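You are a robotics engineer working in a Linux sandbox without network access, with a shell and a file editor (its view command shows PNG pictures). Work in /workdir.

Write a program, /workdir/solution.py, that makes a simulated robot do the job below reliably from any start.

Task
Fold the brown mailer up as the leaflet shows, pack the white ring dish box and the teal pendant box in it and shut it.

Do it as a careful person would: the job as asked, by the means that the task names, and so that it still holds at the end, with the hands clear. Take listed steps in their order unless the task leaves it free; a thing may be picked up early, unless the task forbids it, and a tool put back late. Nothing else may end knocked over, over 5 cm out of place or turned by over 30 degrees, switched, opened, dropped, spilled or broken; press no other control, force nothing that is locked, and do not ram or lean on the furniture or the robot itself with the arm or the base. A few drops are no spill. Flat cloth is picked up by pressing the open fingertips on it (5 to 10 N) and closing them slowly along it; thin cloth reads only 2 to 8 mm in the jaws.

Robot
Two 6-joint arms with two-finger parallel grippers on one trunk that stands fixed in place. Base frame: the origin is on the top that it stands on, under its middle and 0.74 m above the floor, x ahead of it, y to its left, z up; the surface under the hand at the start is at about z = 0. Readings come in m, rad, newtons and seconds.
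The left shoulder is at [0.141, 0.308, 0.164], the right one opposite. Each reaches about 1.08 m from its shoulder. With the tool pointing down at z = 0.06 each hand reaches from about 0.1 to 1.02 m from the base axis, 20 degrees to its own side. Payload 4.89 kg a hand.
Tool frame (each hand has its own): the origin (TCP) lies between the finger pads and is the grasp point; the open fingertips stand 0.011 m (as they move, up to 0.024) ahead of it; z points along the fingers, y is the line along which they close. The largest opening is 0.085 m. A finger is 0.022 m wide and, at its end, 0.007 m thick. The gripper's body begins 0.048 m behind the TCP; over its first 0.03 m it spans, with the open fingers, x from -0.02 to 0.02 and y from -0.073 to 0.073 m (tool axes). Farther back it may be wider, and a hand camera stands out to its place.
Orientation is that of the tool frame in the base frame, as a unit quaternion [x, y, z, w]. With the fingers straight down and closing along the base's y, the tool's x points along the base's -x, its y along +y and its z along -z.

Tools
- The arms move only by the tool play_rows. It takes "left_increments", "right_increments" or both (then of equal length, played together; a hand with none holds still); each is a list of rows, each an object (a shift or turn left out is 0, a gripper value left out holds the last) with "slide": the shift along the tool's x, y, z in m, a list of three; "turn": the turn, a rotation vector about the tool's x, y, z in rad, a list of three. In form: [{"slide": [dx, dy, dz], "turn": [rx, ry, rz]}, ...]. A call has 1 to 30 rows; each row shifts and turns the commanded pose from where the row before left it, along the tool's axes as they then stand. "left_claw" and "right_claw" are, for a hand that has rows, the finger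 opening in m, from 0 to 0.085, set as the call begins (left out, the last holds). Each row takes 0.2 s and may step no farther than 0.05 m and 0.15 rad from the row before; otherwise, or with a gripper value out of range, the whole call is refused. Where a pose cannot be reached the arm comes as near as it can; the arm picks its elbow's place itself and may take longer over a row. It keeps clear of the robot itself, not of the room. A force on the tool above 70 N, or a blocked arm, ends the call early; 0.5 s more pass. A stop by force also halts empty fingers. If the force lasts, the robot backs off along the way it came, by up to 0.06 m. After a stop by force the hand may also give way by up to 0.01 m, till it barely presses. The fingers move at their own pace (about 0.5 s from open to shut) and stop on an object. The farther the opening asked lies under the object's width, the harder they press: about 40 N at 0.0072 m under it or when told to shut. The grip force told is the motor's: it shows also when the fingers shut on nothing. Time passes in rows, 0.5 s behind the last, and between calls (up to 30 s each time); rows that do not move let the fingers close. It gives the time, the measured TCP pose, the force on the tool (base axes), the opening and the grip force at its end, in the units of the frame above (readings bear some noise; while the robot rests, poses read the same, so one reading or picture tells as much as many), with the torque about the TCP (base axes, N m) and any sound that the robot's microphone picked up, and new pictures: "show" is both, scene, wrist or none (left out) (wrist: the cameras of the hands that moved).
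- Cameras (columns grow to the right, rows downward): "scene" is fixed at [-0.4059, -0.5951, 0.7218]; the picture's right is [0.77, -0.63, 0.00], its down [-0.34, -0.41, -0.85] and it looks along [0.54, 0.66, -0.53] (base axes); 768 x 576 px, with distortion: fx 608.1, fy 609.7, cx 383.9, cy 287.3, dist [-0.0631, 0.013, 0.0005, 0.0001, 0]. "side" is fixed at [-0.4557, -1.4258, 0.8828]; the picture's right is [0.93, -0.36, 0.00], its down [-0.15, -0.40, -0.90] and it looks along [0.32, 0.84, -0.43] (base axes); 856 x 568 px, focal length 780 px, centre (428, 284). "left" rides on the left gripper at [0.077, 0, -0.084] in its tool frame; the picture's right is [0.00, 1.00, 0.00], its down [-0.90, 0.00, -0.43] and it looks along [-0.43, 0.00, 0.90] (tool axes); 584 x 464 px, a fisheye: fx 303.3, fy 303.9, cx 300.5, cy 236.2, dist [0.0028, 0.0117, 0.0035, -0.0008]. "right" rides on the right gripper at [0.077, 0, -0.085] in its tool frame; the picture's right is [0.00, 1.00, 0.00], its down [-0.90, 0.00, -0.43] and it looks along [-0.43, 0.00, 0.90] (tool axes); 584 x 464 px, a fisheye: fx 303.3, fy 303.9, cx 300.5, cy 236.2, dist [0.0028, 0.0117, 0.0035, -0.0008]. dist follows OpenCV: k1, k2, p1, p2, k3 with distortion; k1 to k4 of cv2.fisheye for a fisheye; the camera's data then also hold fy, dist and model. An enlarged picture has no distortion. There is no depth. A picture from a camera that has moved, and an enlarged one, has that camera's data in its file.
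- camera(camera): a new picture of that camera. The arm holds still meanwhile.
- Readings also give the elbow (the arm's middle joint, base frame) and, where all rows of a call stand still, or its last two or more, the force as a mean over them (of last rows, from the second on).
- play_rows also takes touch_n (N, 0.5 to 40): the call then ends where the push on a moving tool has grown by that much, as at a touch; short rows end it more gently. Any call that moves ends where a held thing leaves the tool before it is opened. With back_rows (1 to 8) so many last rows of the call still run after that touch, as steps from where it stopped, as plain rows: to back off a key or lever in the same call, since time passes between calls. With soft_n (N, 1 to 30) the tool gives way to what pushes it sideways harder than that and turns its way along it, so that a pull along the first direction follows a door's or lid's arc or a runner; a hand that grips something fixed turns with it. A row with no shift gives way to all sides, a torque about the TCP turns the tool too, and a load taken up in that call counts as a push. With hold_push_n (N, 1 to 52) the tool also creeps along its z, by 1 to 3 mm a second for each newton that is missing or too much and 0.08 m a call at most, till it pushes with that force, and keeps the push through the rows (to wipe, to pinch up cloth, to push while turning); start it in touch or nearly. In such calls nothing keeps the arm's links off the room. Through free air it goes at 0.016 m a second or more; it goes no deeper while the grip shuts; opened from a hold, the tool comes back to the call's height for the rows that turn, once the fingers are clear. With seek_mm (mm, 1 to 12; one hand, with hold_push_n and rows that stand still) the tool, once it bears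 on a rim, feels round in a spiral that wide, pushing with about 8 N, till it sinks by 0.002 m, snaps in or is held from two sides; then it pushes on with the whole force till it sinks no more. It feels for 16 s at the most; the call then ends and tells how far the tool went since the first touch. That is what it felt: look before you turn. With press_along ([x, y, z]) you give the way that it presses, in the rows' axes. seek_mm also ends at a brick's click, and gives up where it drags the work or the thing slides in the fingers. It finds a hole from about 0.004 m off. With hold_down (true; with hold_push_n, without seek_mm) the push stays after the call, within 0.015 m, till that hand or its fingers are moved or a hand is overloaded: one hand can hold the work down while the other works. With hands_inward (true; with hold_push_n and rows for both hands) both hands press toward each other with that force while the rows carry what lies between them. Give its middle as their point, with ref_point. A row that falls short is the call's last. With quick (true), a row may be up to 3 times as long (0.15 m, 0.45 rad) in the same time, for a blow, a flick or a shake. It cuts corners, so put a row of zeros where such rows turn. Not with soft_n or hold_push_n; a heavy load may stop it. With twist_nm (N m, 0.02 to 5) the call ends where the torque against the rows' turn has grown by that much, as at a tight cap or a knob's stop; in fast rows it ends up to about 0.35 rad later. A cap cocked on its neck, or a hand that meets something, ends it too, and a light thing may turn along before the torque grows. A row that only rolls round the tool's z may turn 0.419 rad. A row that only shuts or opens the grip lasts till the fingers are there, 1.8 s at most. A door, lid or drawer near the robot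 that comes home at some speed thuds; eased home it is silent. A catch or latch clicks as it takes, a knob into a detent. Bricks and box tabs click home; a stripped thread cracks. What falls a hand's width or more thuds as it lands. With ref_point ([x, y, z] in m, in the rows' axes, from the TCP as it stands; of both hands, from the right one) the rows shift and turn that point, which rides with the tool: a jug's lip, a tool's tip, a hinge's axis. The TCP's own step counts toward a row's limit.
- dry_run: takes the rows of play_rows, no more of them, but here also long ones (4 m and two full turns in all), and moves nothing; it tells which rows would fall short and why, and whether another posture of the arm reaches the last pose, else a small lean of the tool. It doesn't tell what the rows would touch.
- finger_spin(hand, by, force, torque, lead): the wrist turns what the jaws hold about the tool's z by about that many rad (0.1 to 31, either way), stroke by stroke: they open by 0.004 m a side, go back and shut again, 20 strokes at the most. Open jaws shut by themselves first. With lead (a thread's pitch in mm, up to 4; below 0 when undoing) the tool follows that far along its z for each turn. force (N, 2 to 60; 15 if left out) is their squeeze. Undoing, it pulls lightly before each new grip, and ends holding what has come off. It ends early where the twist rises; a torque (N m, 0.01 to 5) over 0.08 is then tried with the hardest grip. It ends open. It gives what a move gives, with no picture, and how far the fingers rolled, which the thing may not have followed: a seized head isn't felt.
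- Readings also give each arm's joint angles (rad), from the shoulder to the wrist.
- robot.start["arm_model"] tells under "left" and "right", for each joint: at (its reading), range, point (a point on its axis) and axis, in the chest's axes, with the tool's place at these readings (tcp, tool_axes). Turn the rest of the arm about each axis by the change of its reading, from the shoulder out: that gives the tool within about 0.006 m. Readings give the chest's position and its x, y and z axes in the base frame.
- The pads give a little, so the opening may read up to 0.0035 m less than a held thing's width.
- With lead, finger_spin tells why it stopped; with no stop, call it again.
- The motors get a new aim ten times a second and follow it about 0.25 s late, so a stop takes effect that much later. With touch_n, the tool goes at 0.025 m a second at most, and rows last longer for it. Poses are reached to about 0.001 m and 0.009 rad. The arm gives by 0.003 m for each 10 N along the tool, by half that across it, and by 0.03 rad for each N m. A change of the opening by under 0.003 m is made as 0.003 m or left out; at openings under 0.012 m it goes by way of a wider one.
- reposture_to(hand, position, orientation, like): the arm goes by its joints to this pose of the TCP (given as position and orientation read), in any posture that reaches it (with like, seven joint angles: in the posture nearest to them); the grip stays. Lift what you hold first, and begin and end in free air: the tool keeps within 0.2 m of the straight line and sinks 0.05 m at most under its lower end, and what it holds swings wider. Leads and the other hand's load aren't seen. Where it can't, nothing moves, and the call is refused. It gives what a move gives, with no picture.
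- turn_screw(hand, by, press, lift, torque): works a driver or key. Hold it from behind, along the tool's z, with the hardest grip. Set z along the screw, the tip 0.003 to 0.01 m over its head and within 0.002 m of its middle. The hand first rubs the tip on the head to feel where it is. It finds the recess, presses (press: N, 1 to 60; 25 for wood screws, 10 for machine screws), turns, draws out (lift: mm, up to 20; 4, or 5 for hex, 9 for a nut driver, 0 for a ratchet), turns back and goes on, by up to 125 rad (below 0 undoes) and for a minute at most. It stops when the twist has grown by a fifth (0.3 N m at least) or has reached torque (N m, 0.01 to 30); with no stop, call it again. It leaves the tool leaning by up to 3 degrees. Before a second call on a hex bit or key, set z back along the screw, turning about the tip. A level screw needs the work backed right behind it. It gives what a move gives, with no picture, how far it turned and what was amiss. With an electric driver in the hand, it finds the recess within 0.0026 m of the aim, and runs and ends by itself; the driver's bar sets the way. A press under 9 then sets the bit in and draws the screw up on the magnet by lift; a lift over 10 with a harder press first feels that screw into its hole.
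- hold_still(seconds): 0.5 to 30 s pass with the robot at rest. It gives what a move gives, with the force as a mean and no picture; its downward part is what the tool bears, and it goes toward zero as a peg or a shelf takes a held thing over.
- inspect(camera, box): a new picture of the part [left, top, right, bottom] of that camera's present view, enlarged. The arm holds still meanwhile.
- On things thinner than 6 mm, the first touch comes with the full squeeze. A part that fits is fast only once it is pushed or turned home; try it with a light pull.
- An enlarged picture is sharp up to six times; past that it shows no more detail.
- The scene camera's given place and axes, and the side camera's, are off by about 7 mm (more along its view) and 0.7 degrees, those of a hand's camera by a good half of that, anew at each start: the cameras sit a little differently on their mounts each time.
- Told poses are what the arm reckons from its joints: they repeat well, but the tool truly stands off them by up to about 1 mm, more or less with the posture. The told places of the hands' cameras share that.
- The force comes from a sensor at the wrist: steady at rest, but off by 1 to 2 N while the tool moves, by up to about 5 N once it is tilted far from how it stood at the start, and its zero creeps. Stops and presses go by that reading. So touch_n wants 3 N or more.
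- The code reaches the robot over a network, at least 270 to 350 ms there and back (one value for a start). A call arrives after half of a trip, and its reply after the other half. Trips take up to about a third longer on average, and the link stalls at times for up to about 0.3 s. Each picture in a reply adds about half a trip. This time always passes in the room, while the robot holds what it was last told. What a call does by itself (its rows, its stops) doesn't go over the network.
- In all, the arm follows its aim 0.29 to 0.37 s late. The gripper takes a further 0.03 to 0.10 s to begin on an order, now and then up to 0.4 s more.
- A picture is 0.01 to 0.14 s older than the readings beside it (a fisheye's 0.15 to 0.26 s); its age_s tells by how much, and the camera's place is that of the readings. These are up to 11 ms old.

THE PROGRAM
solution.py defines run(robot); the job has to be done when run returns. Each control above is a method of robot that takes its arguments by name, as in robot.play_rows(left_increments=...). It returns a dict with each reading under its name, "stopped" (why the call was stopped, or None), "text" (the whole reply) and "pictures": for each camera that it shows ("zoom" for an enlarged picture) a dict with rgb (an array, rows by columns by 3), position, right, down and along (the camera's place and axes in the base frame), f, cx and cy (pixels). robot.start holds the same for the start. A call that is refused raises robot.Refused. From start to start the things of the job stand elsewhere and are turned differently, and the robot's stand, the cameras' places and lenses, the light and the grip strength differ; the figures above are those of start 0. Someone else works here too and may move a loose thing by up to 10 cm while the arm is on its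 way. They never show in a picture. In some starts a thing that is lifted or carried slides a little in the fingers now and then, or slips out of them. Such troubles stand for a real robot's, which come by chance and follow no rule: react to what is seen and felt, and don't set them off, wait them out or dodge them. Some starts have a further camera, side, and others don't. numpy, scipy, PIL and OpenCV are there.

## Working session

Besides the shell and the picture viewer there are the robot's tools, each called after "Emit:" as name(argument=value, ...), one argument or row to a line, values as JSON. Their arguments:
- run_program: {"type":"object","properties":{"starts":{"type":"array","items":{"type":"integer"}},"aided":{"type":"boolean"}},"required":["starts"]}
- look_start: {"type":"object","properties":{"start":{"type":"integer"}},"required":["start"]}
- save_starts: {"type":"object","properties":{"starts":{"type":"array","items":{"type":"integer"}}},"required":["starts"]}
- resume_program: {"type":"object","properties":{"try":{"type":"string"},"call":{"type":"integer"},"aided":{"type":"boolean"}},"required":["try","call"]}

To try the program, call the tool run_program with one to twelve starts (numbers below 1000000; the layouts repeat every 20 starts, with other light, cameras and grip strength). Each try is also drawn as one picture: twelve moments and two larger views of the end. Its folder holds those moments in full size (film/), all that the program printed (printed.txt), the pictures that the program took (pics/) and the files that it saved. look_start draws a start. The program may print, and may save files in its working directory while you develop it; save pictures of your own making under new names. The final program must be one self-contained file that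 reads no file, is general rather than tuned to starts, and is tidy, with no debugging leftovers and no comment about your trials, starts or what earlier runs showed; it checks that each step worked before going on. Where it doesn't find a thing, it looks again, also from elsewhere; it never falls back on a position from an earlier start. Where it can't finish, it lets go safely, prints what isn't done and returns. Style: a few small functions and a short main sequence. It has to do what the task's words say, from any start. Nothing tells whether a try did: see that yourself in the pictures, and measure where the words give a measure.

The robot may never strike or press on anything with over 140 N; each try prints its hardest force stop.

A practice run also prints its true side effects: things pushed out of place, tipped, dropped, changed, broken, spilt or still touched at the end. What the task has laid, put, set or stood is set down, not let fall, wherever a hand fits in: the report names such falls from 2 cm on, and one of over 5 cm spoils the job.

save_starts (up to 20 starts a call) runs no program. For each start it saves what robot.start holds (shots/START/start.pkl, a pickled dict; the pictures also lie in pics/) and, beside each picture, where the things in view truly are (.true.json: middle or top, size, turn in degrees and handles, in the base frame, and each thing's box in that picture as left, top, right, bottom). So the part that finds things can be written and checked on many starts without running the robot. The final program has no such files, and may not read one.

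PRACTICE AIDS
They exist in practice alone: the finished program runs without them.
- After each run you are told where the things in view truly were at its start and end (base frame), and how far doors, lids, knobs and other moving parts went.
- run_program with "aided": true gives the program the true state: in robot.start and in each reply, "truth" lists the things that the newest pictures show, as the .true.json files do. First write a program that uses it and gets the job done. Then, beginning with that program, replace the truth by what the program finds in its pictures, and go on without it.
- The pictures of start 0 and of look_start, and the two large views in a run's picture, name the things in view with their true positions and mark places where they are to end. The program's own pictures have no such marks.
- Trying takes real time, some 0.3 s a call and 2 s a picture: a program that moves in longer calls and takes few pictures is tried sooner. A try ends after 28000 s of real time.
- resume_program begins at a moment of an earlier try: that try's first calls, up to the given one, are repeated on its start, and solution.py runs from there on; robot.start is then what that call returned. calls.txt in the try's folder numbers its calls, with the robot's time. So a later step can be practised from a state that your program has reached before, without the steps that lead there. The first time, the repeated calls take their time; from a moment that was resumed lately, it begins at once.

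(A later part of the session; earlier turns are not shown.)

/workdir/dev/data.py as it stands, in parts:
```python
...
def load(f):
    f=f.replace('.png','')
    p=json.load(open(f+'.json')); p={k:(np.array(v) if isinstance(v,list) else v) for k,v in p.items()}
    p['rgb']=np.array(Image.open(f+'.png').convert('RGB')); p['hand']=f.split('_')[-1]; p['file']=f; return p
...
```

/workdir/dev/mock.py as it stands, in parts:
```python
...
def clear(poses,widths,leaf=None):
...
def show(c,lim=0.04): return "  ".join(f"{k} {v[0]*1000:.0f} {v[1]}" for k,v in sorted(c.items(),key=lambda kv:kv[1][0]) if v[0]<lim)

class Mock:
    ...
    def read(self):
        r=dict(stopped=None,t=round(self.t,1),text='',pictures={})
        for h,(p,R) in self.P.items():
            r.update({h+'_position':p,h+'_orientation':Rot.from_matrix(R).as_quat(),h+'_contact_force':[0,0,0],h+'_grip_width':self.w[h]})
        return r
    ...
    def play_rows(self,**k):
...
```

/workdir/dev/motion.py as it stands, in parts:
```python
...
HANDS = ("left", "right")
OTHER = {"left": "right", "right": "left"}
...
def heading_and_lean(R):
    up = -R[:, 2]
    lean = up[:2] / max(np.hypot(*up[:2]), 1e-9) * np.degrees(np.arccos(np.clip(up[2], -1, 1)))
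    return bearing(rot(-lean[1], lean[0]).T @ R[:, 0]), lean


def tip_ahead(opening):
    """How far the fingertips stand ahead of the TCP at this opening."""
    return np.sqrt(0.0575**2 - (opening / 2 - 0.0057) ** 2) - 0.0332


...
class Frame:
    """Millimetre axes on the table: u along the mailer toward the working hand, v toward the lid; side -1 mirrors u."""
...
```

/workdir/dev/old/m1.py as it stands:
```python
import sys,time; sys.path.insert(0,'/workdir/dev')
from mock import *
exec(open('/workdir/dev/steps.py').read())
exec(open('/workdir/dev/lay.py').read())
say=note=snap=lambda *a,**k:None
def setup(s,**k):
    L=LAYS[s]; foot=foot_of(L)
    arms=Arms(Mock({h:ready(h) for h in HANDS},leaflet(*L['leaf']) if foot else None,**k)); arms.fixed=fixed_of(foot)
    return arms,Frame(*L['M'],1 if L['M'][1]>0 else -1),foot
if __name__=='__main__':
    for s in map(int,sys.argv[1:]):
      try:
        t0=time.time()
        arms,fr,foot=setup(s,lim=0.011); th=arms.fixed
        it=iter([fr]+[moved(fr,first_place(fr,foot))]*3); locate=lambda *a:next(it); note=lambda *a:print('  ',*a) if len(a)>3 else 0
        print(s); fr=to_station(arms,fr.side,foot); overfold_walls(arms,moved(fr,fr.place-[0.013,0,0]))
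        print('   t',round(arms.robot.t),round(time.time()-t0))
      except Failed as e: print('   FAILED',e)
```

```bash
cd /workdir && cat dev/mock.py; cat dev/p2.py; grep -h -A1 LOOK runs/042_start7/notes.txt | cut -c1-330
```

```text
"""Offline clearance model."""
import numpy as np, cv2, pickle
from scipy.spatial import cKDTree
from scipy.spatial.distance import cdist
from PIL import Image
exec(open('/workdir/dev/motion.py').read())
exec(open('/workdir/dev/card.py').read())
exec(open('/workdir/dev/room.py').read())
np.set_printoptions(precision=3, suppress=True, linewidth=200)
Z=np.array([0,0,1.])
def arm_points(hand,p,R):
    s=1 if hand=='right' else -1
    b=np.r_[ARM_BASE[hand],0.164]
    W=p-0.242*R[:,2]; d=(W-b)[:2]; r=np.hypot(*d)
    az=bearing(d)-s*np.degrees(np.arcsin(min(1,0.134/r)))
    f=np.array([cos(az),sin(az),0]); n=s*np.array([-sin(az),cos(az),0])
    a=-s*np.cross(n,R[:,2]); a/=np.linalg.norm(a)
    V=W-0.1*a; U=V-0.127*n
    x,z=(U-b)@f,(U-b)[2]; D=np.hypot(x,z)
    e=np.arctan2(z,x)+np.arccos(np.clip((0.425**2+D*D-0.392**2)/(2*0.425*D),-1,1))
    E=b+0.425*(np.cos(e)*f+np.sin(e)*Z)
    q4=np.pi-np.arccos(np.clip((0.425**2+0.392**2-D*D)/(2*.425*.392),-1,1))
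    q7=np.degrees(np.arctan2(R[:,1]@a,-R[:,0]@a))
    return dict(b=b,f=f,n=n,a=a,W=W,V=V,U=U,E=E,r=r,q7=q7,q4=q4,az=az,z=R[:,2])
def caps(hand,p,R):
    k=arm_points(hand,p,R); b,n,E,U,V,W,z,a=[k[x] for x in 'b n E U V W z a'.split()]
    return k,[('base',b-0.1*Z,b+0.02*Z,0.062),('shoulder',b+0.04*n,b+0.158*n,0.06),('upper',b+0.138*n,E+0.138*n,0.05),('elbow',E+0.027*n,E+0.147*n,0.058),
      ('fore',E+0.007*n,U,0.04),('w1',U-0.02*n,U+0.12*n,0.04),('w2',V-0.02*a,W,0.04),('w3',W-0.02*z,W+0.1*z,0.04)]
def spheres(cs):
    P=[];r=[];nm=[]
    for name,a,b,rad in cs:
        n=max(2,int(np.linalg.norm(np.array(a)-b)/0.015)); P.append(np.linspace(a,b,n)); r+=[rad]*n; nm+=[name]*n
    return np.vstack(P),np.array(r),nm
def hull_pts(a,b,step=0.004):
    """lofted box between two rectangles (x0,x1,y0,y1,z)"""
    a,b=np.array(a,float)/1000,np.array(b,float)/1000; out=[]
    n=max(2,int(np.abs(a-b).max()/step)+1)
    for i,t in enumerate(np.linspace(0,1,n)):
        x0,x1,y0,y1,z=a+(b-a)*t
        xs=np.linspace(x0,x1,max(2,int(abs(x1-x0)/step)+1)); ys=np.linspace(y0,y1,max(2,int(abs(y1-y0)/step)+1))
        X,Y=np.meshgrid(xs,ys); m=np.ones(X.shape,bool)
        if 0<i<n-1: m[1:-1,1:-1]=False
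        out.append(np.c_[X[m],Y[m],np.full(m.sum(),z)])
    return np.vstack(out)
_g={}
def gripper(w):
    w=round(w,3)
    if w in _g: return _g[w]
    t=tip_ahead(w)*1000; h=w*500
    th=np.arcsin(0.037/0.0575)-np.arcsin((w/2-0.0057)/0.0575)
    dy=30.6+31.5*np.cos(th)+3.75*np.sin(th); dz=54.9+31.5*np.sin(th)-3.75*np.cos(th)-138.6
    parts=[]
    for s in (1,-1):
        parts+=[('pad',hull_pts((-11,11,s*h,s*(h+7.5),t),(-11,11,s*h,s*(h+7.5),t-37.5),0.003)),
          ('follower',hull_pts((-7.5,7.5,s*(h+6),s*(h+12.5),t-6),(-13.5,13.5,s*(h+3),s*(h+31),t-50),0.003)),
          ('coupler',hull_pts((-13.5,13.5,s*(h+20),s*(h+31),t-50),(-13.5,13.5,s*(dy-6),s*(dy+6.5),dz))),
          ('link',hull_pts((-19.5,19.5,s*(h+2),s*(h+13),t-55),(-19.5,19.5,s*7,s*19,-78))),
          ('driver',hull_pts((-13,13,s*(dy-6),s*(dy+6),dz),(-13,13,s*25,s*37,-90)))]
    parts+=[('body',hull_pts((-30,30,-37,37,-65),(-37.5,37.5,-37.5,37.5,-101),0.006)),
       ('cyl',np.array([[0.04*cos(a),0.04*sin(a),z] for a in range(0,360,10) for z in np.arange(-0.1,-0.3,-0.007)])),
       ('camera',hull_pts((65,98,-14,14,-84),(65,98,-14,14,-118),0.005)),('strut',hull_pts((70,80,-5,5,-105),(30,40,-5,5,-130),0.005)),
       ('back',hull_pts((-55,-30,-20,20,-84),(-55,-30,-20,20,-124),0.005))]
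    _g[w]=np.vstack([p for _,p in parts]),np.array(sum([[n]*len(p) for n,p in parts],[]))
    return _g[w]
MPOLE=spheres([('pole',(0,0,0.1),(-0.17,0,0.9),0.02),('foot',(0,0,0.0),(0,0,0.05),0.05),('plate',(-0.1,0.02,0.09),(0.062,0.022,0.09),0.012),('plate',(-0.1,-0.02,0.09),(0.062,-0.022,0.09),0.012)])
def clear(poses,widths,leaf=None):
    out={};S={};G={}
    for h,(p,R) in poses.items():
        k,cs=caps(h,p,R); S[h]=spheres(cs); g,nm=gripper(widths[h]); G[h]=(p+g@R.T,np.zeros(len(g)),nm)
        out[h[0]+' reach']=(k['r']-0.19,''); out[h[0]+' q7']=((175-abs(k['q7']))/1000,''); out[h[0]+' elbow']=((2.785-k['q4'])*0.4,'')
        d=dist(cat(G[h],spheres(cs[6:])),spheres(cs[:3])); out[h[0]+' self']=(d[0]-0.02,d[1])
        d=dist(cat(G[h],S[h]),MPOLE); out[h[0]+' pole']=(d[0]+0.005,d[1])
        if leaf is not None:
            P,r,nm=cat(G[h],S[h]); d=leaf.query(P,distance_upper_bound=0.1)[0]-r; i=d.argmin(); out[h[0]+' leaf']=(d[i],nm[i])
    if len(poses)==2:
        d,i=cKDTree(G['left'][0]).query(G['right'][0][::2],distance_upper_bound=0.04); j=d.argmin()
        out['arms']=min(dist(cat(G['left'],S['left']),S['right']),dist(S['left'],G['right']),(d[j],G['left'][2][min(i[j],len(G['left'][2])-1)]+'/'+G['right'][2][2*j]))
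    return out
def cat(a,b): return np.vstack([a[0],b[0]]),np.r_[a[1],b[1]],list(a[2])+list(b[2])
def dist(a,b):
    D=cdist(a[0],b[0])-a[1][:,None]-b[1]; i,j=np.unravel_index(D.argmin(),D.shape); return D[i,j],a[2][i]+'/'+b[2][j]
def leaflet(cx,cy,yaw):
    a,t=np.meshgrid(np.linspace(-.21,.21,60),np.linspace(0,1,50))
    P=np.c_[a.ravel(),-0.0965+0.185*t.ravel(),0.265*t.ravel()]
    return cKDTree(P@rot(z=yaw).T+[cx,cy,0])
def show(c,lim=0.04): return "  ".join(f"{k} {v[0]*1000:.0f} {v[1]}" for k,v in sorted(c.items(),key=lambda kv:kv[1][0]) if v[0]<lim)

class Mock:
    """Plays rows without physics and prints the tightest clearances of each call."""
    class Refused(Exception): pass
    def __init__(self,poses,leaf=None,lim=0.02,verbose=True):
        self.P=dict(poses); self.w={h:OPEN for h in HANDS}; self.leaf=leaf; self.t=0; self.n=0; self.lim=lim; self.verbose=verbose; self.worst={}
        self.start=self.newest=self.read()
    def read(self):
        r=dict(stopped=None,t=round(self.t,1),text='',pictures={})
        for h,(p,R) in self.P.items():
            r.update({h+'_position':p,h+'_orientation':Rot.from_matrix(R).as_quat(),h+'_contact_force':[0,0,0],h+'_grip_width':self.w[h]})
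        return r
    def hold_still(self,seconds): self.t+=seconds+.4; return self.read()
    def camera(self,camera): return self.read()
    def play_rows(self,**k):
        import traceback
        rows={h:k[h+'_increments'] for h in HANDS if h+'_increments' in k}; worst={}
        for h in rows: self.w[h]=k.get(h+'_claw',self.w[h])
        n=len(next(iter(rows.values()))); self.t+=0.2*n+0.95; self.n+=1
        for i in range(n):
            for h in rows:
                p,R=self.P[h]; r=rows[h][i]; self.P[h]=(p+R@r['slide'],R@Rot.from_rotvec(r['turn']).as_matrix())
            for key,v in clear(self.P,self.w,self.leaf).items():
                if key not in worst or v[0]<worst[key][0]: worst[key]=(v[0],f"{v[1]}@{i+1}/{n}")
        where=[f"{f.name}:{f.lineno}" for f in traceback.extract_stack() if f.name not in('<module>','go','move','play_rows','pr')]
        for key,v in worst.items():
            if key not in self.worst or v[0]<self.worst[key][0]: self.worst[key]=(v[0],v[1]+' '+where[-1])
        if self.verbose and show(worst,self.lim): print(f"  t={self.t:.0f}",'>'.join(where[-2:]),'|',show(worst,self.lim))
        return self.read()

_pp={}
for n,(par,out,cr,ol) in PANELS.items():
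    ol=np.array(ol,'f'); g=np.array([(u,v) for u in np.arange(ol[:,0].min(),ol[:,0].max(),3.) for v in np.arange(ol[:,1].min(),ol[:,1].max(),3.) if cv2.pointPolygonTest(ol,(float(u),float(v)),False)>0])
    e=np.vstack([np.linspace(a,b,max(2,int(np.linalg.norm(a-b)/2))) for a,b in zip(ol,np.roll(ol,1,0))])
    g=np.vstack([g,e]); _pp[n]=np.c_[g,np.full(len(g),1.5)]
def card_pts(fr,ang):
    return {n:fr.point(_pp[n]@R.T+t) for n,(R,t) in fold(ang).items() if n in _pp}
def card_clear(fr,ang,hand,pose,w,lim=8,skip=()):
    g,nm=gripper(w); P=pose[0]+g@pose[1].T; T=cKDTree(P); S=spheres(caps(hand,*pose)[1]); out={}
    for n,Q in card_pts(fr,ang).items():
        if n in skip: continue
        d,i=T.query(Q,distance_upper_bound=0.04); j=d.argmin(); best=(d[j]*1000-1.5,nm[min(i[j],len(nm)-1)],Q[j])
        D=cdist(Q[::7],S[0])-S[1]; a,b=np.unravel_index(D.argmin(),D.shape)
        if D[a,b]*1000-1.5<best[0] and Q[7*a][2]>0.004: best=(D[a,b]*1000-1.5,S[2][b],Q[7*a])
        if best[0]<lim: out[n]=(round(best[0],1),str(best[1]),np.round((best[2]-fr.origin)@fr.axes*1000).astype(int).tolist())
    return out
def draw(fr,ang,hands,f='/workdir/tmp/a.png',views=((0,0),(90,0),(0,90),(35,30)),sc=1.1,size=(620,520),ret=False):
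    ims=[]
    P=[];C=[]
    for k,(n,Q) in enumerate(card_pts(fr,ang).items()): P.append(Q); C.append(np.tile([170+40*(k%3),130+25*(k%4),70+30*(k%2)],(len(Q),1)))
    for h,(pose,w) in hands.items():
        g=pose[0]+gripper(w)[0]@pose[1].T; P.append(g); C.append(np.tile([90,160,255] if h=='left' else [90,255,120],(len(g),1)))
    P=(np.vstack(P)-fr.origin)@fr.axes*1000; C=np.vstack(C)
    for az,el in views:
        r=np.array([cos(az),sin(az),0]); fw=np.array([-sin(az)*cos(el),cos(az)*cos(el),-sin(el)]); up=np.cross(r,fw)
        d=P@fw; o=np.argsort(-d); im=np.zeros((size[1],size[0],3),'uint8')
        x=(size[0]/2+sc*P@r).astype(int); y=(size[1]*(0.92-0.42*sin(el))-sc*P@up).astype(int); sh=np.clip(0.8-d/500,0.35,1.1)
        for i in o: cv2.circle(im,(int(x[i]),int(y[i])),2,np.clip(C[i]*sh[i],0,255).tolist(),-1)
        ims.append(im)
    if ret: return ims
    Image.fromarray(np.vstack([np.hstack(ims[i:i+2]) for i in range(0,len(ims),2)])).save(f)
from m1 import *
for s in range(20):
    arms,sc=setup(s); goal=staging(sc)
    out=[]
    for flap in ('front','tuck'):
        b=max(bends(flap),key=lambda b:b.room(arms,sc,goal)); fr=sc.frame(b.side)
        H=arm_shape(b.holder,b.hold(fr,-40),0); W=arm_shape(b.worker,b.edge(fr,0,7,-45),0.05)
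        out.append(f"{flap} {b.worker[0]} {1000*b.room(arms,sc,goal):.0f} H{np.round(1000*gaps(H,W,arms.obstacles['fixed'])).astype(int).tolist()}")
    sc.places['card']=goal
    b=max(bends("tuck", [sc.side], [0]), key=lambda b: b.room(arms, sc, goal) - abs(b.lean[0]) / 2000)
    print(s,*out,'| lid',round(1000*b.room(arms,sc,goal)),b.lean[0],b.hinge[0],'| front2',round(1000*max(b.room(arms,sc,goal) for b in bends('front'))))
   LOOK pinch_flap:816 True [ 0.4  0.6 -0.3]
#55 pinch_flap:819 t=138.8 L[1,-1,-1]w49.9 R[1,-2,0]w0.0 
--
   LOOK drag_blank:850 True [-0.6 -0.2  0.5] F:47/46
#70 drag_blank:852 t=181.9 L[0,0,0]w49.9 r[0,-1,0]w0.0 
--
   LOOK pinch_flap:816 True [1.  1.4 0.4]
#75 pinch_flap:819 t=196.1 L[-1,0,0]w49.5 R[0,-3,0]w0.0 
--
   LOOK raise_lid:886 True [ 1.7 -0.5 -0.1] F:46/40 B:21/24 L:4/2 T:46/51
#94 raise_lid:888 t=248.5 l[-1,0,-2]w2.7 R[1,-3,1]w85.0 B=28.6 M=(0.202,0.12,0.014,-90.0,9) row=-4.0
--
   LOOK raise_lid:893 True [ 0.5  2.2 -0.1] B:46/46 L:1/1 T:18/15
== STAGE fold_walls 100
--
   LOOK fold_back_wall:942 True [ 0.4  2.  -0.1] B:83/85 L:4/1 T:13/14 rbe:0/-7 lbe:-0/-6
#107 fold_front_wall:952 t=299.4 L[0,1,0]w0.0 r[-2,-1,31]w85.4 
--
   LOOK fold_front_wall:956 True [ 1.1  2.6 -0.4] F:84/84
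== STAGE fold_sides 112
--
   LOOK fold_sides:1071 True [ 1.   0.1 -0.3]
#118 fold_ear:979 t=342.8 l[-8,5,39]w0.0 R[0,-2,0]w0.0 
--
   LOOK fold_ear:983 True [ 0.3 -0.5 -0.4] B:77/77 rbe:90/90
#124 fold_ear:979 t=360.1 l[-6,4,38]w0.0 R[0,-3,0]w0.0 
--
   LOOK fold_ear:983 True [0.7 0.8 0.5] F:80/80 rfe:90/90
#130 square_wall:993 t=377.5 l[-4,3,38]w0.0 R[0,-2,-1]w0.0 
--
   LOOK square_wall:995 True [1.1 0.6 0.5] F:84/84
#134 square_wall:993 t=385.1 l[-4,3,38]w0.0 R[0,-2,0]w0.0 
--
   LOOK square_wall:995 True [0.8 0.7 0.5] B:86/85
#138 raise_side:1007 t=393.8 l[-4,2,37]w0.0 R[-1,-1,0]w49.5 
--
   LOOK raise_side:1012 True [0.1 1.4 0.3] row:35/0 rwt:14/16 riw:7/4
#144 raise_side:1007 t=410.1 l[-3,2,37]w0.0 R[0,-1,0]w49.5 row=7.5 rwt=12.7
--
   LOOK raise_side:1012 True [0.4 0.6 0.3] row:40/85 rwt:14/16 riw:7/4
#150 roll_side:1032 t=426.2 l[-3,2,37]w0.0 R[-1,-2,0]w40.2 row=39.8
--
   LOOK roll_side:1042 True [ 1.1 -0.4  0.2] row:93/90 rwt:90/91 riw:90/88
#162 fold_sides:1074 t=451.4 l[-1,1,2]w0.0 R[-1,-1,-1]w34.7 M=(0.208,0.121,0.002,-90.0,0) stopped:stopped in row 6 (left hand): the force on the tool passed its limit at 70 N (the readings are from after the 
```

```bash
cd /workdir && sed -n '/#134 /,$p' runs/042_start7/notes.txt | cut -c1-260; ls runs/042_start7 runs/042_start7/film
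```

```text
#134 square_wall:993 t=385.1 l[-4,3,38]w0.0 R[0,-2,0]w0.0 
#135 square_wall:994 t=389.1 l[-4,3,38]w0.0 R[0,-2,-1]w0.0 B=85.4
#136 square_wall:995 t=390.6 l[-4,3,38]w0.0 R[0,-2,-1]w0.0 
   LOOK square_wall:995 True [0.8 0.7 0.5] B:86/85
#138 raise_side:1007 t=393.8 l[-4,2,37]w0.0 R[-1,-1,0]w49.5 
#139 raise_side:1008 t=396.0 l[-4,3,37]w0.0 R[0,-10,6]w51.9 
#140 raise_side:1010 t=403.1 l[-3,3,37]w0.0 R[0,-3,1]w49.5 T=11.8 riw=12.9 rwt=33.4
#141 raise_side:1011 t=405.3 l[-3,3,37]w0.0 R[0,-1,-1]w49.5 M=(0.208,0.121,0.002,-91.0,0) riw=4.0 rwt=16.3
#142 raise_side:1012 t=406.9 l[-4,3,38]w0.0 R[0,-1,-1]w0.0 
   LOOK raise_side:1012 True [0.1 1.4 0.3] row:35/0 rwt:14/16 riw:7/4
#144 raise_side:1007 t=410.1 l[-3,2,37]w0.0 R[0,-1,0]w49.5 row=7.5 rwt=12.7
#145 raise_side:1008 t=412.4 l[-3,2,37]w0.0 R[-1,-5,6]w50.7 riw=0.7 row=0.3 rwt=10.4
#146 raise_side:1010 t=419.4 l[-3,2,37]w0.0 R[0,-3,0]w49.5 riw=7.6 row=84.8 rwt=24.2
#147 raise_side:1011 t=421.6 l[-3,2,37]w0.0 R[0,-1,-1]w49.5 riw=4.0 rwt=16.4
#148 raise_side:1012 t=423.2 l[-3,2,37]w0.0 R[-1,-2,-1]w0.0 
   LOOK raise_side:1012 True [0.4 0.6 0.3] row:40/85 rwt:14/16 riw:7/4
#150 roll_side:1032 t=426.2 l[-3,2,37]w0.0 R[-1,-2,0]w40.2 row=39.8
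#151 roll_side:1033 t=431.6 l[-2,2,37]w0.0 R[-1,0,1]w40.2 riw=44.2 row=89.8 rwt=93.2
#152 roll_side:1035 t=433.5 l[0,0,2]w0.0 R[-1,1,1]w31.6 riw=53.0 stopped:stopped in row 1 (right hand): the held thing left the tool; the commanded pose is now the measured one
#153 roll_side:1035 t=434.7 L[-1,1,36]w0.0 R[0,1,1]w31.6 rwt=95.3
#154 roll_side:1035 t=436.6 l[-1,1,36]w0.0 R[0,-1,0]w21.5 riw=65.8
#155 roll_side:1036 t=438.0 l[-1,0,36]w0.0 R[-1,-1,-7]w9.4 riw=109.3 rwt=70.8
#156 roll_side:1037 t=440.0 l[-1,0,35]w0.0 R[-6,-10,29]w9.7 riw=99.0 rwt=81.4 heard:click, click
#157 roll_side:1039 t=441.2 l[-1,0,35]w0.0 R[-1,-2,1]w9.7 F=87.1
#158 roll_side:1040 t=443.0 l[-1,1,36]w0.0 R[-1,0,-1]w30.4 B=87.6
#159 roll_side:1041 t=446.4 l[-1,0,36]w0.0 R[-1,0,-1]w0.0 riw=88.5 rwt=90.9
#160 roll_side:1042 t=448.5 l[-1,1,36]w0.0 R[0,-2,-1]w0.0 
   LOOK roll_side:1042 True [ 1.1 -0.4  0.2] row:93/90 rwt:90/91 riw:90/88
#162 fold_sides:1074 t=451.4 l[-1,1,2]w0.0 R[-1,-1,-1]w34.7 M=(0.208,0.121,0.002,-90.0,0) stopped:stopped in row 6 (left hand): the force on the tool passed its limit at 70 N (the readings are from after the 
FAILED Failed('stopped in row 6 (left hand): the force on the tool passed its limit at 70 N (the readings are from after the stop); the commanded pose is now the measured one') ['fold_sides:1074', 'travel:128', 'move:117', 'go:112']
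#163 let_go:1191 t=454.2 L[-1,1,0]w30.0 r[0,0,-1]w34.7 M=(0.208,0.122,0.002,-90.0,0) T=15.6
#164 let_go:1191 t=456.7 l[-1,1,-1]w30.0 R[-1,-1,0]w64.7 
runs/042_start7:
calls.txt
film
film.png
log.pkl
looks.pkl
notes.txt
pics
printed.txt
solution.py
stage_bring_blank.pkl
stage_clear_boxes.pkl
stage_fold_sides.pkl
stage_fold_walls.pkl
stage_survey.pkl

runs/042_start7/film:
00_0s.png
01_20s.png
02_52s.png
03_73s.png
04_103s.png
05_129s.png
06_164s.png
07_194s.png
08_246s.png
09_325s.png
10_407s.png
11_457s.png
```

```bash
cd /workdir/dev && cat > lg.py <<'EOF'
import pickle
def stream(f):
    with open(f,'rb') as fh:
        while True:
            try: yield pickle.load(fh)
            except EOFError: return
def log(run): return {n:(name,kw,r) for n,name,kw,r in stream(f'/workdir/runs/{run}/log.pkl')}
EOF
cat > q1.py <<'EOF'
from m1 import *
from lg import *
L=log('042_start7')
r=L[161][2]
P={h:(np.array(r[h+'_position']),Rot.from_quat(r[h+'_orientation']).as_matrix()) for h in HANDS}
print(P['left'][0],heading_and_lean(P['left'][1]),r['left_joint angles'],r['right_joint angles'])
p,R=P['right']
for row in L[162][1]['right_increments']:
    p,R=p+R@row['slide'],R@Rot.from_rotvec(row['turn']).as_matrix()
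    print(p,heading_and_lean(R),show(clear({'left':P['left'],'right':(p,R)},{'left':0,'right':.035}),.05))
print(L[162][2]['text'][:1500])
EOF
OMP_NUM_THREADS=1 python3 q1.py; grep -n "^16[0-3]" ../runs/042_start7/calls.txt | cut -c1-300
```

```text
160:160 448.5 s play_rows
161:161 448.8 s camera
162:162 451.4 s play_rows
163:163 454.2 s play_rowsTraceback (most recent call last):
  File "/workdir/dev/q1.py", line 5, in <module>
    P={h:(np.array(r[h+'_position']),Rot.from_quat(r[h+'_orientation']).as_matrix()) for h in HANDS}
                   ~^^^^^^^^^^^^^^^
KeyError: 'left_position'
```

View /workdir/runs/042_start7/film/10_407s.png

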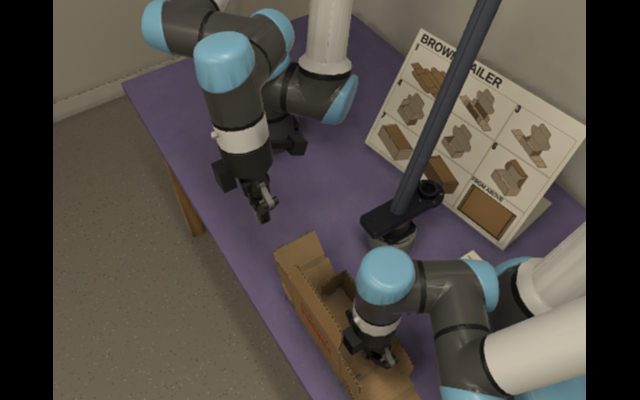

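```bash
cd /workdir/dev && sed -i 's/r=L\[161\]\[2\]/r=L[160][2]/' q1.py && OMP_NUM_THREADS=1 python3 q1.py
```

```text
[0.193 0.178 0.026] (np.float64(-179.88540847917102), array([-0.344,  0.229])) [0.559, -0.241, 0.0, 2.721, 2.485, 1.571, 0.56] [0.661, -0.274, 0.0, 2.122, 1.963, 1.435, 0.688]
[ 0.25  -0.027  0.206] (np.float64(178.9590610865707), array([-0.391, -7.709])) l elbow 26   l self 31 w2/upper
[ 0.236 -0.005  0.174] (np.float64(178.9535760501158), array([-0.346, -5.209])) l elbow 26   l self 31 w2/upper
[0.219 0.016 0.141] (np.float64(178.948101903391), array([-0.3 , -2.71])) l elbow 26   l self 31 w2/upper
[0.201 0.037 0.109] (np.float64(178.94263341439517), array([-0.255, -0.21 ])) l elbow 26   l self 31 w2/upper  arms 36 w3/coupler
[0.201 0.037 0.084] (np.float64(178.94263341439517), array([-0.255, -0.21 ])) l elbow 26   l self 31 w2/upper  arms 36 cyl/coupler
[0.201 0.037 0.059] (np.float64(178.9426334143952), array([-0.255, -0.21 ])) l elbow 26   arms 28 coupler/coupler  l self 31 w2/upper
t: 451.4
left_position: [0.1931, 0.1789, 0.0267]
left_orientation: [-0.003, 1.0, 0.0, 0.002]
left_contact_force: [-1.1, 0.9, 2.2]
left_moment: [0.04, -0.02, 0.0]
left_grip_width: 0.0
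left_gripper_force: 13.2
left_joint angles: [0.56, -0.244, 0.0, 2.717, 2.477, 1.573, 0.564]
left_elbow: [-0.031, 0.4689, 0.5761]
right_position: [0.2019, 0.0355, 0.0839]
right_orientation: [0.013, 1.0, 0.005, 0.002]
right_contact_force: [-0.6, -0.7, -0.7]
right_moment: [0.1, -0.05, 0.0]
right_grip_width: 0.0347
right_gripper_force: 0.0
right_joint angles: [0.983, 0.145, 0.0, 2.15, 2.306, 1.567, 1.009]
right_elbow: [0.088, -0.3651, 0.5848]
right joints allow a turn about the tool's z of: [1.92, -4.014]
chest position: [0.0001, 0.0001, 0.164]
chest axes: [[1.0, 0.0, 0.0], [0.0, 1.0, 0.0], [0.0, 0.0, 1.0]]
stops so far: 1, the hardest at 70 N
stopped in row 6 (left hand): the force on the tool passed its limit at 70 N (the readings are from after the stop); the commanded pose is now the measured one
```

```bash
cd /workdir/dev && python3 - <<'EOF'
from lg import *
L=log('042_start7')
rows=L[162][1]['right_increments']
open('/workdir/solution.py','w').write(f'''
import numpy as np
from scipy.spatial.transform import Rotation as Rot
ROWS={rows!r}
BACK=[dict(slide=(-Rot.from_rotvec(r["turn"]).inv().apply(r["slide"])).tolist(),turn=[-x for x in r["turn"]]) for r in ROWS[::-1]]
def run(robot):
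    def go(tag,**k):
        r=robot.play_rows(**k)
        with open("notes.txt","a") as f: print(tag,r["t"],r["left_contact_force"],r["right_contact_force"],r["right_position"],r["right_grip_width"],r["stopped"],r.get("heard"),file=f)
        return r["stopped"]
    if go("fast0",right_increments=ROWS,right_claw=0.035): return
    go("back",right_increments=BACK)
    go("shut",right_increments=[{{}}]*3,right_claw=0)
    for k in range(3):
        if go("fast",right_increments=ROWS,right_claw=0.035): return
        go("back",right_increments=BACK)
        go("shut",right_increments=[{{}}]*3,right_claw=0)
''')
EOF
```

```text
(no output)
```

Emit:
resume_program(
  try="042_start7",
  call=161,
  aided=true,
)

```text
start 7: the program ran to its end; ended at 474 s after 12 calls; force stops 0; side effects: parcel is still touched; picture: runs/043_start7/film.png
truly, at the start (base frame, m): brown mailer middle [0.147, -0.157, 0.002], turned 90.0 degrees; white ring dish box middle [0.065, 0.104, 0.012], turned -21.0 degrees; brown mailer inside top [0.143, -0.157, 0.003], turned 90.0 degrees; teal pendant box middle [0.217, 0.274, 0.009], turned 43.0 degrees; brown mailer left front ear middle [0.228, -0.265, 0.002], turned to -0.0 degrees (shut 90.0, open 0.0); brown mailer front wall middle [0.23, -0.157, 0.002], turned to -0.0 degrees (shut 90.0, open 0.0)
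truly, at the end (base frame, m): brown mailer middle [0.208, 0.121, 0.002], turned -90.0 degrees; white ring dish box middle [-0.092, 0.178, 0.01], turned -90.0 degrees; brown mailer inside top [0.212, 0.121, 0.003], turned -90.0 degrees; teal pendant box middle [-0.188, 0.273, 0.009], turned 0.0 degrees; brown mailer left front ear middle [0.154, 0.229, 0.031], turned to -0.7 degrees (shut 90.0, open 0.0); brown mailer left outer wall middle [0.208, 0.241, 0.002], turned to 0.5 degrees (shut 90.0, open 0.0); brown mailer front wall middle [0.155, 0.121, 0.032], turned to 88.1 degrees (shut 90.0, open 0.0); brown mailer left back ear middle [0.264, 0.229, 0.031], turned to -6.0 degrees (shut 90.0, open 0.0); brown mailer back wall middle [0.262, 0.121, 0.033], turned to 88.1 degrees (shut 90.0, open 0.0); brown mailer left wall top middle [0.208, 0.275, 0.002], turned to -0.0 degrees (shut 90.0, open 0.0); brown mailer left lid wing middle [0.265, 0.221, 0.114], turned to 0.2 degrees (shut 90.0, open 0.0); brown mailer lid middle [0.265, 0.121, 0.114], turned to -0.5 degrees (shut 90.0, open 0.0); brown mailer left inner wall middle [0.208, 0.309, 0.002], turned to -0.0 degrees (shut 90.0, open 0.0); brown mailer right inner wall middle [0.208, 0.04, 0.033], turned to 88.5 degrees (shut 90.0, open 0.0); brown mailer right lid wing middle [0.264, 0.022, 0.115], turned to 1.4 degrees (shut 90.0, open 0.0); brown mailer right front ear middle [0.178, 0.036, 0.032], turned to 89.4 degrees (shut 90.0, open 0.0)
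truly, parts that move: brown mailer left front ear turns from 90 (shut) to 0 (open) degrees: -0 at the start, -9.4 to -0 on the way, -0.7 at the end; brown mailer front wall turns from 90 (shut) to 0 (open) degrees: -0 at the start, -0.1 to 140.8 on the way, 88.1 at the end; brown mailer right inner wall turns from 90 (shut) to 0 (open) degrees: 0 at the start, 0 to 109.3 on the way, 88.5 at the end; brown mailer right front ear turns from 90 (shut) to 0 (open) degrees: -0 at the start, -12.4 to 154.7 on the way, 89.4 at the end; brown mailer right wall top turns from 90 (shut) to 0 (open) degrees: -0 at the start, -0 to 95.6 on the way, 90.9 at the end; brown mailer right outer wall turns from 90 (shut) to 0 (open) degrees: -0 at the start, -14.8 to 90.4 on the way, 89.5 at the end; brown mailer right back ear turns from 90 (shut) to 0 (open) degrees: 0 at the start, -17.5 to 154.1 on the way, 89.4 at the end; brown mailer right lid wing turns from 90 (shut) to 0 (open) degrees: 0 at the start, 0 to 1.5 on the way, 1.4 at the end
```

```bash
cd /workdir && cat runs/043_start7/notes.txt; sed -n 158,166p runs/043_start7/calls.txt
```

```text
fast0 451.2 [-1.8, 2.6, 35.9] [-0.3, -0.6, -0.7] [0.2012, 0.0361, 0.0587] 0.0347 None None
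back 453.4 [-1.9, 3.0, 36.0] [-0.6, -0.9, -0.8] [0.264, -0.0489, 0.2387] 0.0347 None None
shut 455.2 [-1.5, 2.5, 35.8] [-0.6, -0.9, -1.2] [0.2641, -0.0487, 0.2387] 0.0 None None
fast 457.4 [-1.8, 3.0, 36.4] [-0.5, -0.9, 0.0] [0.2008, 0.036, 0.0591] 0.0347 None None
back 459.6 [-1.3, 3.7, 36.3] [-0.5, -1.6, -1.1] [0.2647, -0.049, 0.2392] 0.0347 None None
shut 461.4 [-1.5, 3.3, 36.3] [-0.9, -1.1, -1.1] [0.2646, -0.0494, 0.2389] 0.0 None None
fast 463.7 [-1.3, 2.9, 36.3] [-0.5, -0.2, -0.9] [0.2007, 0.036, 0.0586] 0.0347 None None
back 465.9 [-1.1, 3.4, 35.5] [-0.3, -0.9, -1.2] [0.2644, -0.0493, 0.239] 0.0347 None None
shut 467.7 [-1.4, 3.2, 36.4] [-0.5, -0.9, -0.8] [0.264, -0.0492, 0.2389] 0.0 None None
fast 469.9 [-1.3, 3.1, 36.2] [-0.6, -0.2, -0.2] [0.2009, 0.0369, 0.0589] 0.0347 None None
back 472.1 [-1.0, 3.0, 36.1] [-0.7, -1.1, -1.1] [0.2648, -0.0493, 0.2386] 0.0347 None None
shut 473.9 [-1.4, 2.9, 36.1] [-0.5, -1.1, -1.0] [0.2647, -0.0491, 0.2385] 0.0 None None
158 443.0 s play_rows
159 446.4 s play_rows
160 448.5 s play_rows
161 448.8 s camera
162 451.2 s play_rows
163 453.4 s play_rows
164 455.2 s play_rows
165 457.4 s play_rows
166 459.6 s play_rows
```

```bash
cd /workdir && for s in 5 19; do echo == $s; sed -n '/STAGE bring_blank/,$p' runs/042_start$s/notes.txt | cut -c1-170; done
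```

```text
== 5
== STAGE bring_blank 50
#51 pinch_flap:815 t=125.6 L[0,0,0]w0.0 r[1,0,0]w85.1 
#52 pinch_flap:815 t=132.3 l[0,0,0]w0.0 R[0,0,0]w50.2 
   LOOK pinch_flap:816 True [ 1.4 -0.6 -0. ]
#55 pinch_flap:819 t=135.0 L[-1,1,0]w0.0 R[0,0,0]w50.2 
#56 pinch_flap:820 t=137.1 L[-5,6,43]w0.0 r[0,0,0]w50.2 
#57 lift_edge:800 t=139.6 l[-5,6,43]w0.0 R[14,-7,3]w52.4 
#58 lift_edge:802 t=141.1 l[-5,6,42]w0.0 R[18,-9,0]w53.2 
#59 lift_edge:805 t=144.8 l[-5,6,43]w0.0 R[11,-6,10]w52.4 T=50.8
#60 lift_edge:806 t=147.2 l[-6,6,42]w0.0 R[0,0,0]w50.2 L=2.1 T=22.4
#61 pinch_flap:824 t=148.6 l[-5,6,43]w0.0 R[0,0,0]w50.2 
#62 pinch_flap:825 t=151.5 l[-5,6,43]w0.0 R[3,-3,2]w50.9 T=56.9
#63 pinch_flap:826 t=153.1 l[-6,7,44]w0.0 R[5,-3,0]w3.0 T=83.4
#64 drag_blank:844 t=159.1 L[0,0,0]w0.0 r[0,0,1]w2.7 M=(0.113,0.195,0.002,-112.0,0)
#65 drag_blank:846 t=161.5 l[1,0,-1]w0.0 R[0,-1,1]w2.7 M=(0.097,0.15,0.002,-91.0,0)
#66 drag_blank:847 t=164.3 l[1,0,0]w0.0 R[0,0,0]w49.8 M=(0.082,0.151,0.002,-92.0,0) T=46.3
#67 drag_blank:848 t=166.2 l[0,0,0]w0.0 R[0,0,0]w49.8 
   LOOK drag_blank:850 True [ 2.3 -0.2  0.3] T:45/46
#69 drag_blank:852 t=173.5 l[1,0,0]w0.0 R[1,0,0]w49.8 
#70 pinch_flap:815 t=181.9 L[0,1,0]w50.2 r[1,0,0]w49.8 
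#71 pinch_flap:815 t=189.2 l[0,1,0]w50.2 R[1,1,0]w0.0 
#72 pinch_flap:815 t=191.1 l[0,1,0]w50.2 R[1,1,0]w0.0 
   LOOK pinch_flap:816 True [0.4 0.1 0.4]
#75 pinch_flap:819 t=193.7 L[0,0,0]w50.2 R[1,1,0]w0.0 
#76 pinch_flap:820 t=195.8 l[0,0,0]w50.2 R[-4,-9,43]w0.0 
#77 lift_edge:800 t=198.3 L[-16,1,3]w52.8 r[-1,-7,43]w0.0 M=(0.083,0.152,0.002,-92.0,0)
#78 lift_edge:802 t=199.5 L[-19,3,4]w53.2 r[1,-7,42]w0.0 M=(0.084,0.152,0.002,-91.0,0)
#79 lift_edge:805 t=203.2 L[0,0,0]w50.2 r[4,-5,42]w0.0 F=7.8 M=(0.085,0.153,0.002,-91.0,0)
#80 lift_edge:806 t=204.8 L[0,0,1]w50.2 r[3,-6,41]w0.0 
#81 pinch_flap:824 t=206.4 L[-2,1,2]w50.5 r[3,-5,41]w0.0 F=5.0
#82 pinch_flap:825 t=209.3 L[0,0,0]w50.2 r[3,-5,41]w0.0 
#83 pinch_flap:826 t=211.0 L[0,1,0]w0.0 r[3,-5,41]w0.0 
#84 let_go:1191 t=213.6 L[0,1,0]w30.0 r[3,-4,42]w0.0 
#85 let_go:1191 t=217.4 l[0,1,1]w30.0 R[1,1,0]w30.0 M=(0.085,0.152,0.002,-91.0,0)
FAILED Failed('there is no clear way for the left hand') ['bring_blank:900', 'drag_blank:843', 'start_over:833', 'rest:133', 'travel:127', 'route:349']
#86 let_go:1191 t=221.0 L[0,1,1]w60.0 r[1,1,0]w30.0 
#87 let_go:1191 t=222.8 l[0,1,0]w60.0 R[1,1,0]w60.0 
== 19
== STAGE bring_blank 50
#51 pinch_flap:815 t=130.8 L[0,-1,2]w0.0 r[1,-1,1]w85.2 
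#52 pinch_flap:815 t=137.4 l[1,-1,2]w0.0 R[0,0,1]w50.0 
   LOOK pinch_flap:816 True [0.7 0.2 0.1]
#55 pinch_flap:819 t=140.0 L[0,-1,1]w0.0 R[0,-1,0]w50.0 
#56 pinch_flap:820 t=142.0 L[-2,3,39]w0.0 r[0,-1,0]w50.0 
#57 lift_edge:800 t=144.4 l[-2,3,38]w0.0 R[13,-4,2]w52.4 
#58 lift_edge:802 t=146.3 l[-3,3,39]w0.0 R[20,-6,1]w54.4 
#59 lift_edge:805 t=149.9 l[-4,3,39]w0.0 R[11,-5,8]w53.2 T=50.4
#60 lift_edge:806 t=151.6 l[-4,3,39]w0.0 R[0,-1,0]w50.4 T=21.6
#61 pinch_flap:824 t=153.0 l[-3,3,39]w0.0 R[0,0,1]w50.4 
#62 pinch_flap:825 t=155.8 l[-3,3,39]w0.0 R[4,-3,3]w51.2 T=59.9
#63 pinch_flap:826 t=157.4 l[-4,3,39]w0.0 R[6,-6,0]w3.2 T=83.6
#64 drag_blank:844 t=164.0 L[0,0,0]w0.0 r[2,-1,2]w2.8 M=(0.107,0.192,0.002,-108.0,0)
#65 drag_blank:846 t=166.2 l[0,0,1]w0.0 R[0,-1,1]w3.2 M=(0.116,0.15,0.002,-91.0,0)
#66 drag_blank:847 t=169.0 l[0,0,1]w0.0 R[0,0,0]w50.4 M=(0.102,0.149,0.002,-91.0,0) T=46.3
#67 drag_blank:848 t=170.8 l[0,0,1]w0.0 R[1,-1,0]w50.4 
   LOOK drag_blank:850 True [0.5 0.1 0.2] T:46/46
#69 drag_blank:852 t=178.4 l[0,0,1]w0.0 R[1,0,0]w50.4 
#70 pinch_flap:815 t=186.7 L[0,0,1]w50.4 r[1,0,1]w50.4 
#71 pinch_flap:815 t=193.9 l[0,0,1]w50.4 R[2,0,1]w0.0 
#72 pinch_flap:815 t=195.3 l[0,0,1]w50.4 R[2,-1,1]w0.0 
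   LOOK pinch_flap:816 True [-0.   0.2  0. ]
#75 pinch_flap:819 t=197.8 L[-1,0,2]w50.4 R[2,0,1]w0.0 
#76 pinch_flap:820 t=199.8 l[0,0,2]w50.4 R[-4,-10,42]w0.0 
#77 lift_edge:800 t=202.9 L[-15,1,6]w53.6 r[0,-7,40]w0.0 M=(0.103,0.15,0.002,-91.0,0)
#78 lift_edge:802 t=204.1 L[-17,0,6]w54.0 r[1,-6,38]w0.0 M=(0.104,0.15,0.002,-91.0,0)
#79 lift_edge:805 t=207.8 L[0,0,1]w50.4 r[4,-5,38]w0.0 F=6.4 M=(0.105,0.151,0.002,-91.0,0)
#80 lift_edge:806 t=209.4 L[0,-1,2]w50.4 r[4,-4,38]w0.0 
#81 pinch_flap:824 t=210.9 L[-2,-1,2]w50.8 r[4,-4,38]w0.0 
#82 pinch_flap:825 t=213.7 L[0,0,2]w50.0 r[6,-4,37]w0.0 M=(0.106,0.151,0.002,-91.0,0)
#83 pinch_flap:826 t=215.3 L[0,0,1]w0.0 r[6,-3,37]w0.0 
#84 let_go:1191 t=218.0 L[0,0,1]w30.0 r[6,-4,37]w0.0 
#85 let_go:1191 t=221.7 l[0,0,0]w30.0 R[2,0,0]w30.0 M=(0.106,0.15,0.002,-91.0,0)
FAILED Failed('there is no clear way for the left hand') ['bring_blank:900', 'drag_blank:843', 'start_over:833', 'rest:133', 'travel:127', 'route:349']
#86 let_go:1191 t=225.8 L[0,0,1]w60.0 r[2,0,0]w30.0 
#87 let_go:1191 t=227.6 l[0,0,1]w60.0 R[2,0,0]w60.0 
```

```bash
cd /workdir/dev && cat > q1.py <<'EOF'
from m1 import *
from lg import *
import re
for s in (0,5,7,10,15,19):
    L=log(f'042_start{s}'); txt=open(f'/workdir/runs/042_start{s}/notes.txt').read()
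    ns=[int(n) for n in re.findall(r'#(\d+) lift_edge',txt)]
    for n in ns[1::4]:
        r=L[n][2]; h='left' if 'left_increments' in L[n][1] else 'right'
        M=[t for k in range(n,0,-1) for t in L[k][2].get('truth',[]) if t['name']=='brown mailer'][0]
        fr=Frame(*M['centre'][:2],M['yaw']); R=Rot.from_quat(r[h+'_orientation']).as_matrix(); w=r[h+'_grip_width']
        tip=(r[h+'_position']+R[:,2]*tip_ahead(w)-fr.origin)@fr.axes*1000
        hd,ln=heading_and_lean(fr.axes.T@R)
        r2=L[n+1][2]; A={t['name'][13:]:t['now'] for t in r2['truth'] if t['name'][13:] in('front wall','tuck flap')}
        print(s,n,h[0],np.round(tip,1),round(hd),np.round(ln,1),'w',w,'F',np.round(r[h+'_contact_force']@fr.axes,1),'F0',np.round(L[n-1][2][h+'_contact_force']@fr.axes,1),'hold',np.round(r[OTHER[h]+'_contact_force']@fr.axes),A)
EOF
OMP_NUM_THREADS=1 python3 q1.py
```

```text
0 66 l [ 50.6 -87.    2.4] -180 [ 0.2 -5. ] w 0.0527 F [ -0.3 -18.3   2.3] F0 [ -0.2 -12.7   4.7] hold [ 7.  1. 41.] {'front wall': 50.4}
0 88 r [ 33.4 244.6   3. ] 0 [0.  4.8] w 0.0524 F [ 0.8 20.3  0. ] F0 [-0.4 13.2  1.9] hold [-8. -3. 45.] {'tuck flap': 51.2, 'front wall': 46.5}
5 58 r [ 43.2 245.4   6. ] 0 [-14.1   4.9] w 0.0532 F [ 1.7 20.5  0.5] F0 [ 1.1 15.6  2.6] hold [-4. -7. 42.] {'tuck flap': 50.8, 'front wall': -0.0}
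5 78 l [-34.9 -86.3   4.9] 179 [14.1 -5.1] w 0.0532 F [ -2.4 -19.3   4.1] F0 [ -0.3 -16.3   3.3] hold [ 7.  1. 42.] {'front wall': 7.8}
7 58 l [ 14.4 -87.3   6.4] 0 [14.1 -4.8] w 0.055 F [  0.3 -19.9  -0.4] F0 [ -1.  -12.5   0.9] hold [-10.   4.  47.] {'front wall': 50.4}
7 78 l [ 35.3 244.4   2.7] -180 [-0.1  4.6] w 0.055 F [ 1.  19.5  3.6] F0 [ 1.4 15.9  3.7] hold [-5. -6. 38.] {'tuck flap': 49.4, 'front wall': 46.5}
10 59 l [ 51.  -86.9   2.6] 1 [-0.2 -4.5] w 0.054 F [  2.  -20.8   4.2] F0 [  0.8 -15.    5.2] hold [-4.  6. 40.] {'front wall': 49.9}
15 35 r [-26.5 -87.6   2.6] 0 [-0.  -5.1] w 0.0524 F [  0.2 -15.4   1.8] F0 [  0.9 -10.1   6. ] hold [-1.  3. 26.] {'front wall': 49.7}
19 58 r [  9.6 244.3   5.5] 0 [-14.   5.] w 0.0544 F [-0.1 20.7  0.7] F0 [-0.  13.5  2.3] hold [-2. -4. 39.] {'tuck flap': 50.4, 'front wall': -0.0}
19 78 l [-33.5 -87.2   5.4] 180 [13.9 -5.1] w 0.054 F [  0.  -17.4   6.1] F0 [ -0.4 -15.3   5.8] hold [ 6.  1. 38.] {'front wall': 6.4}
```

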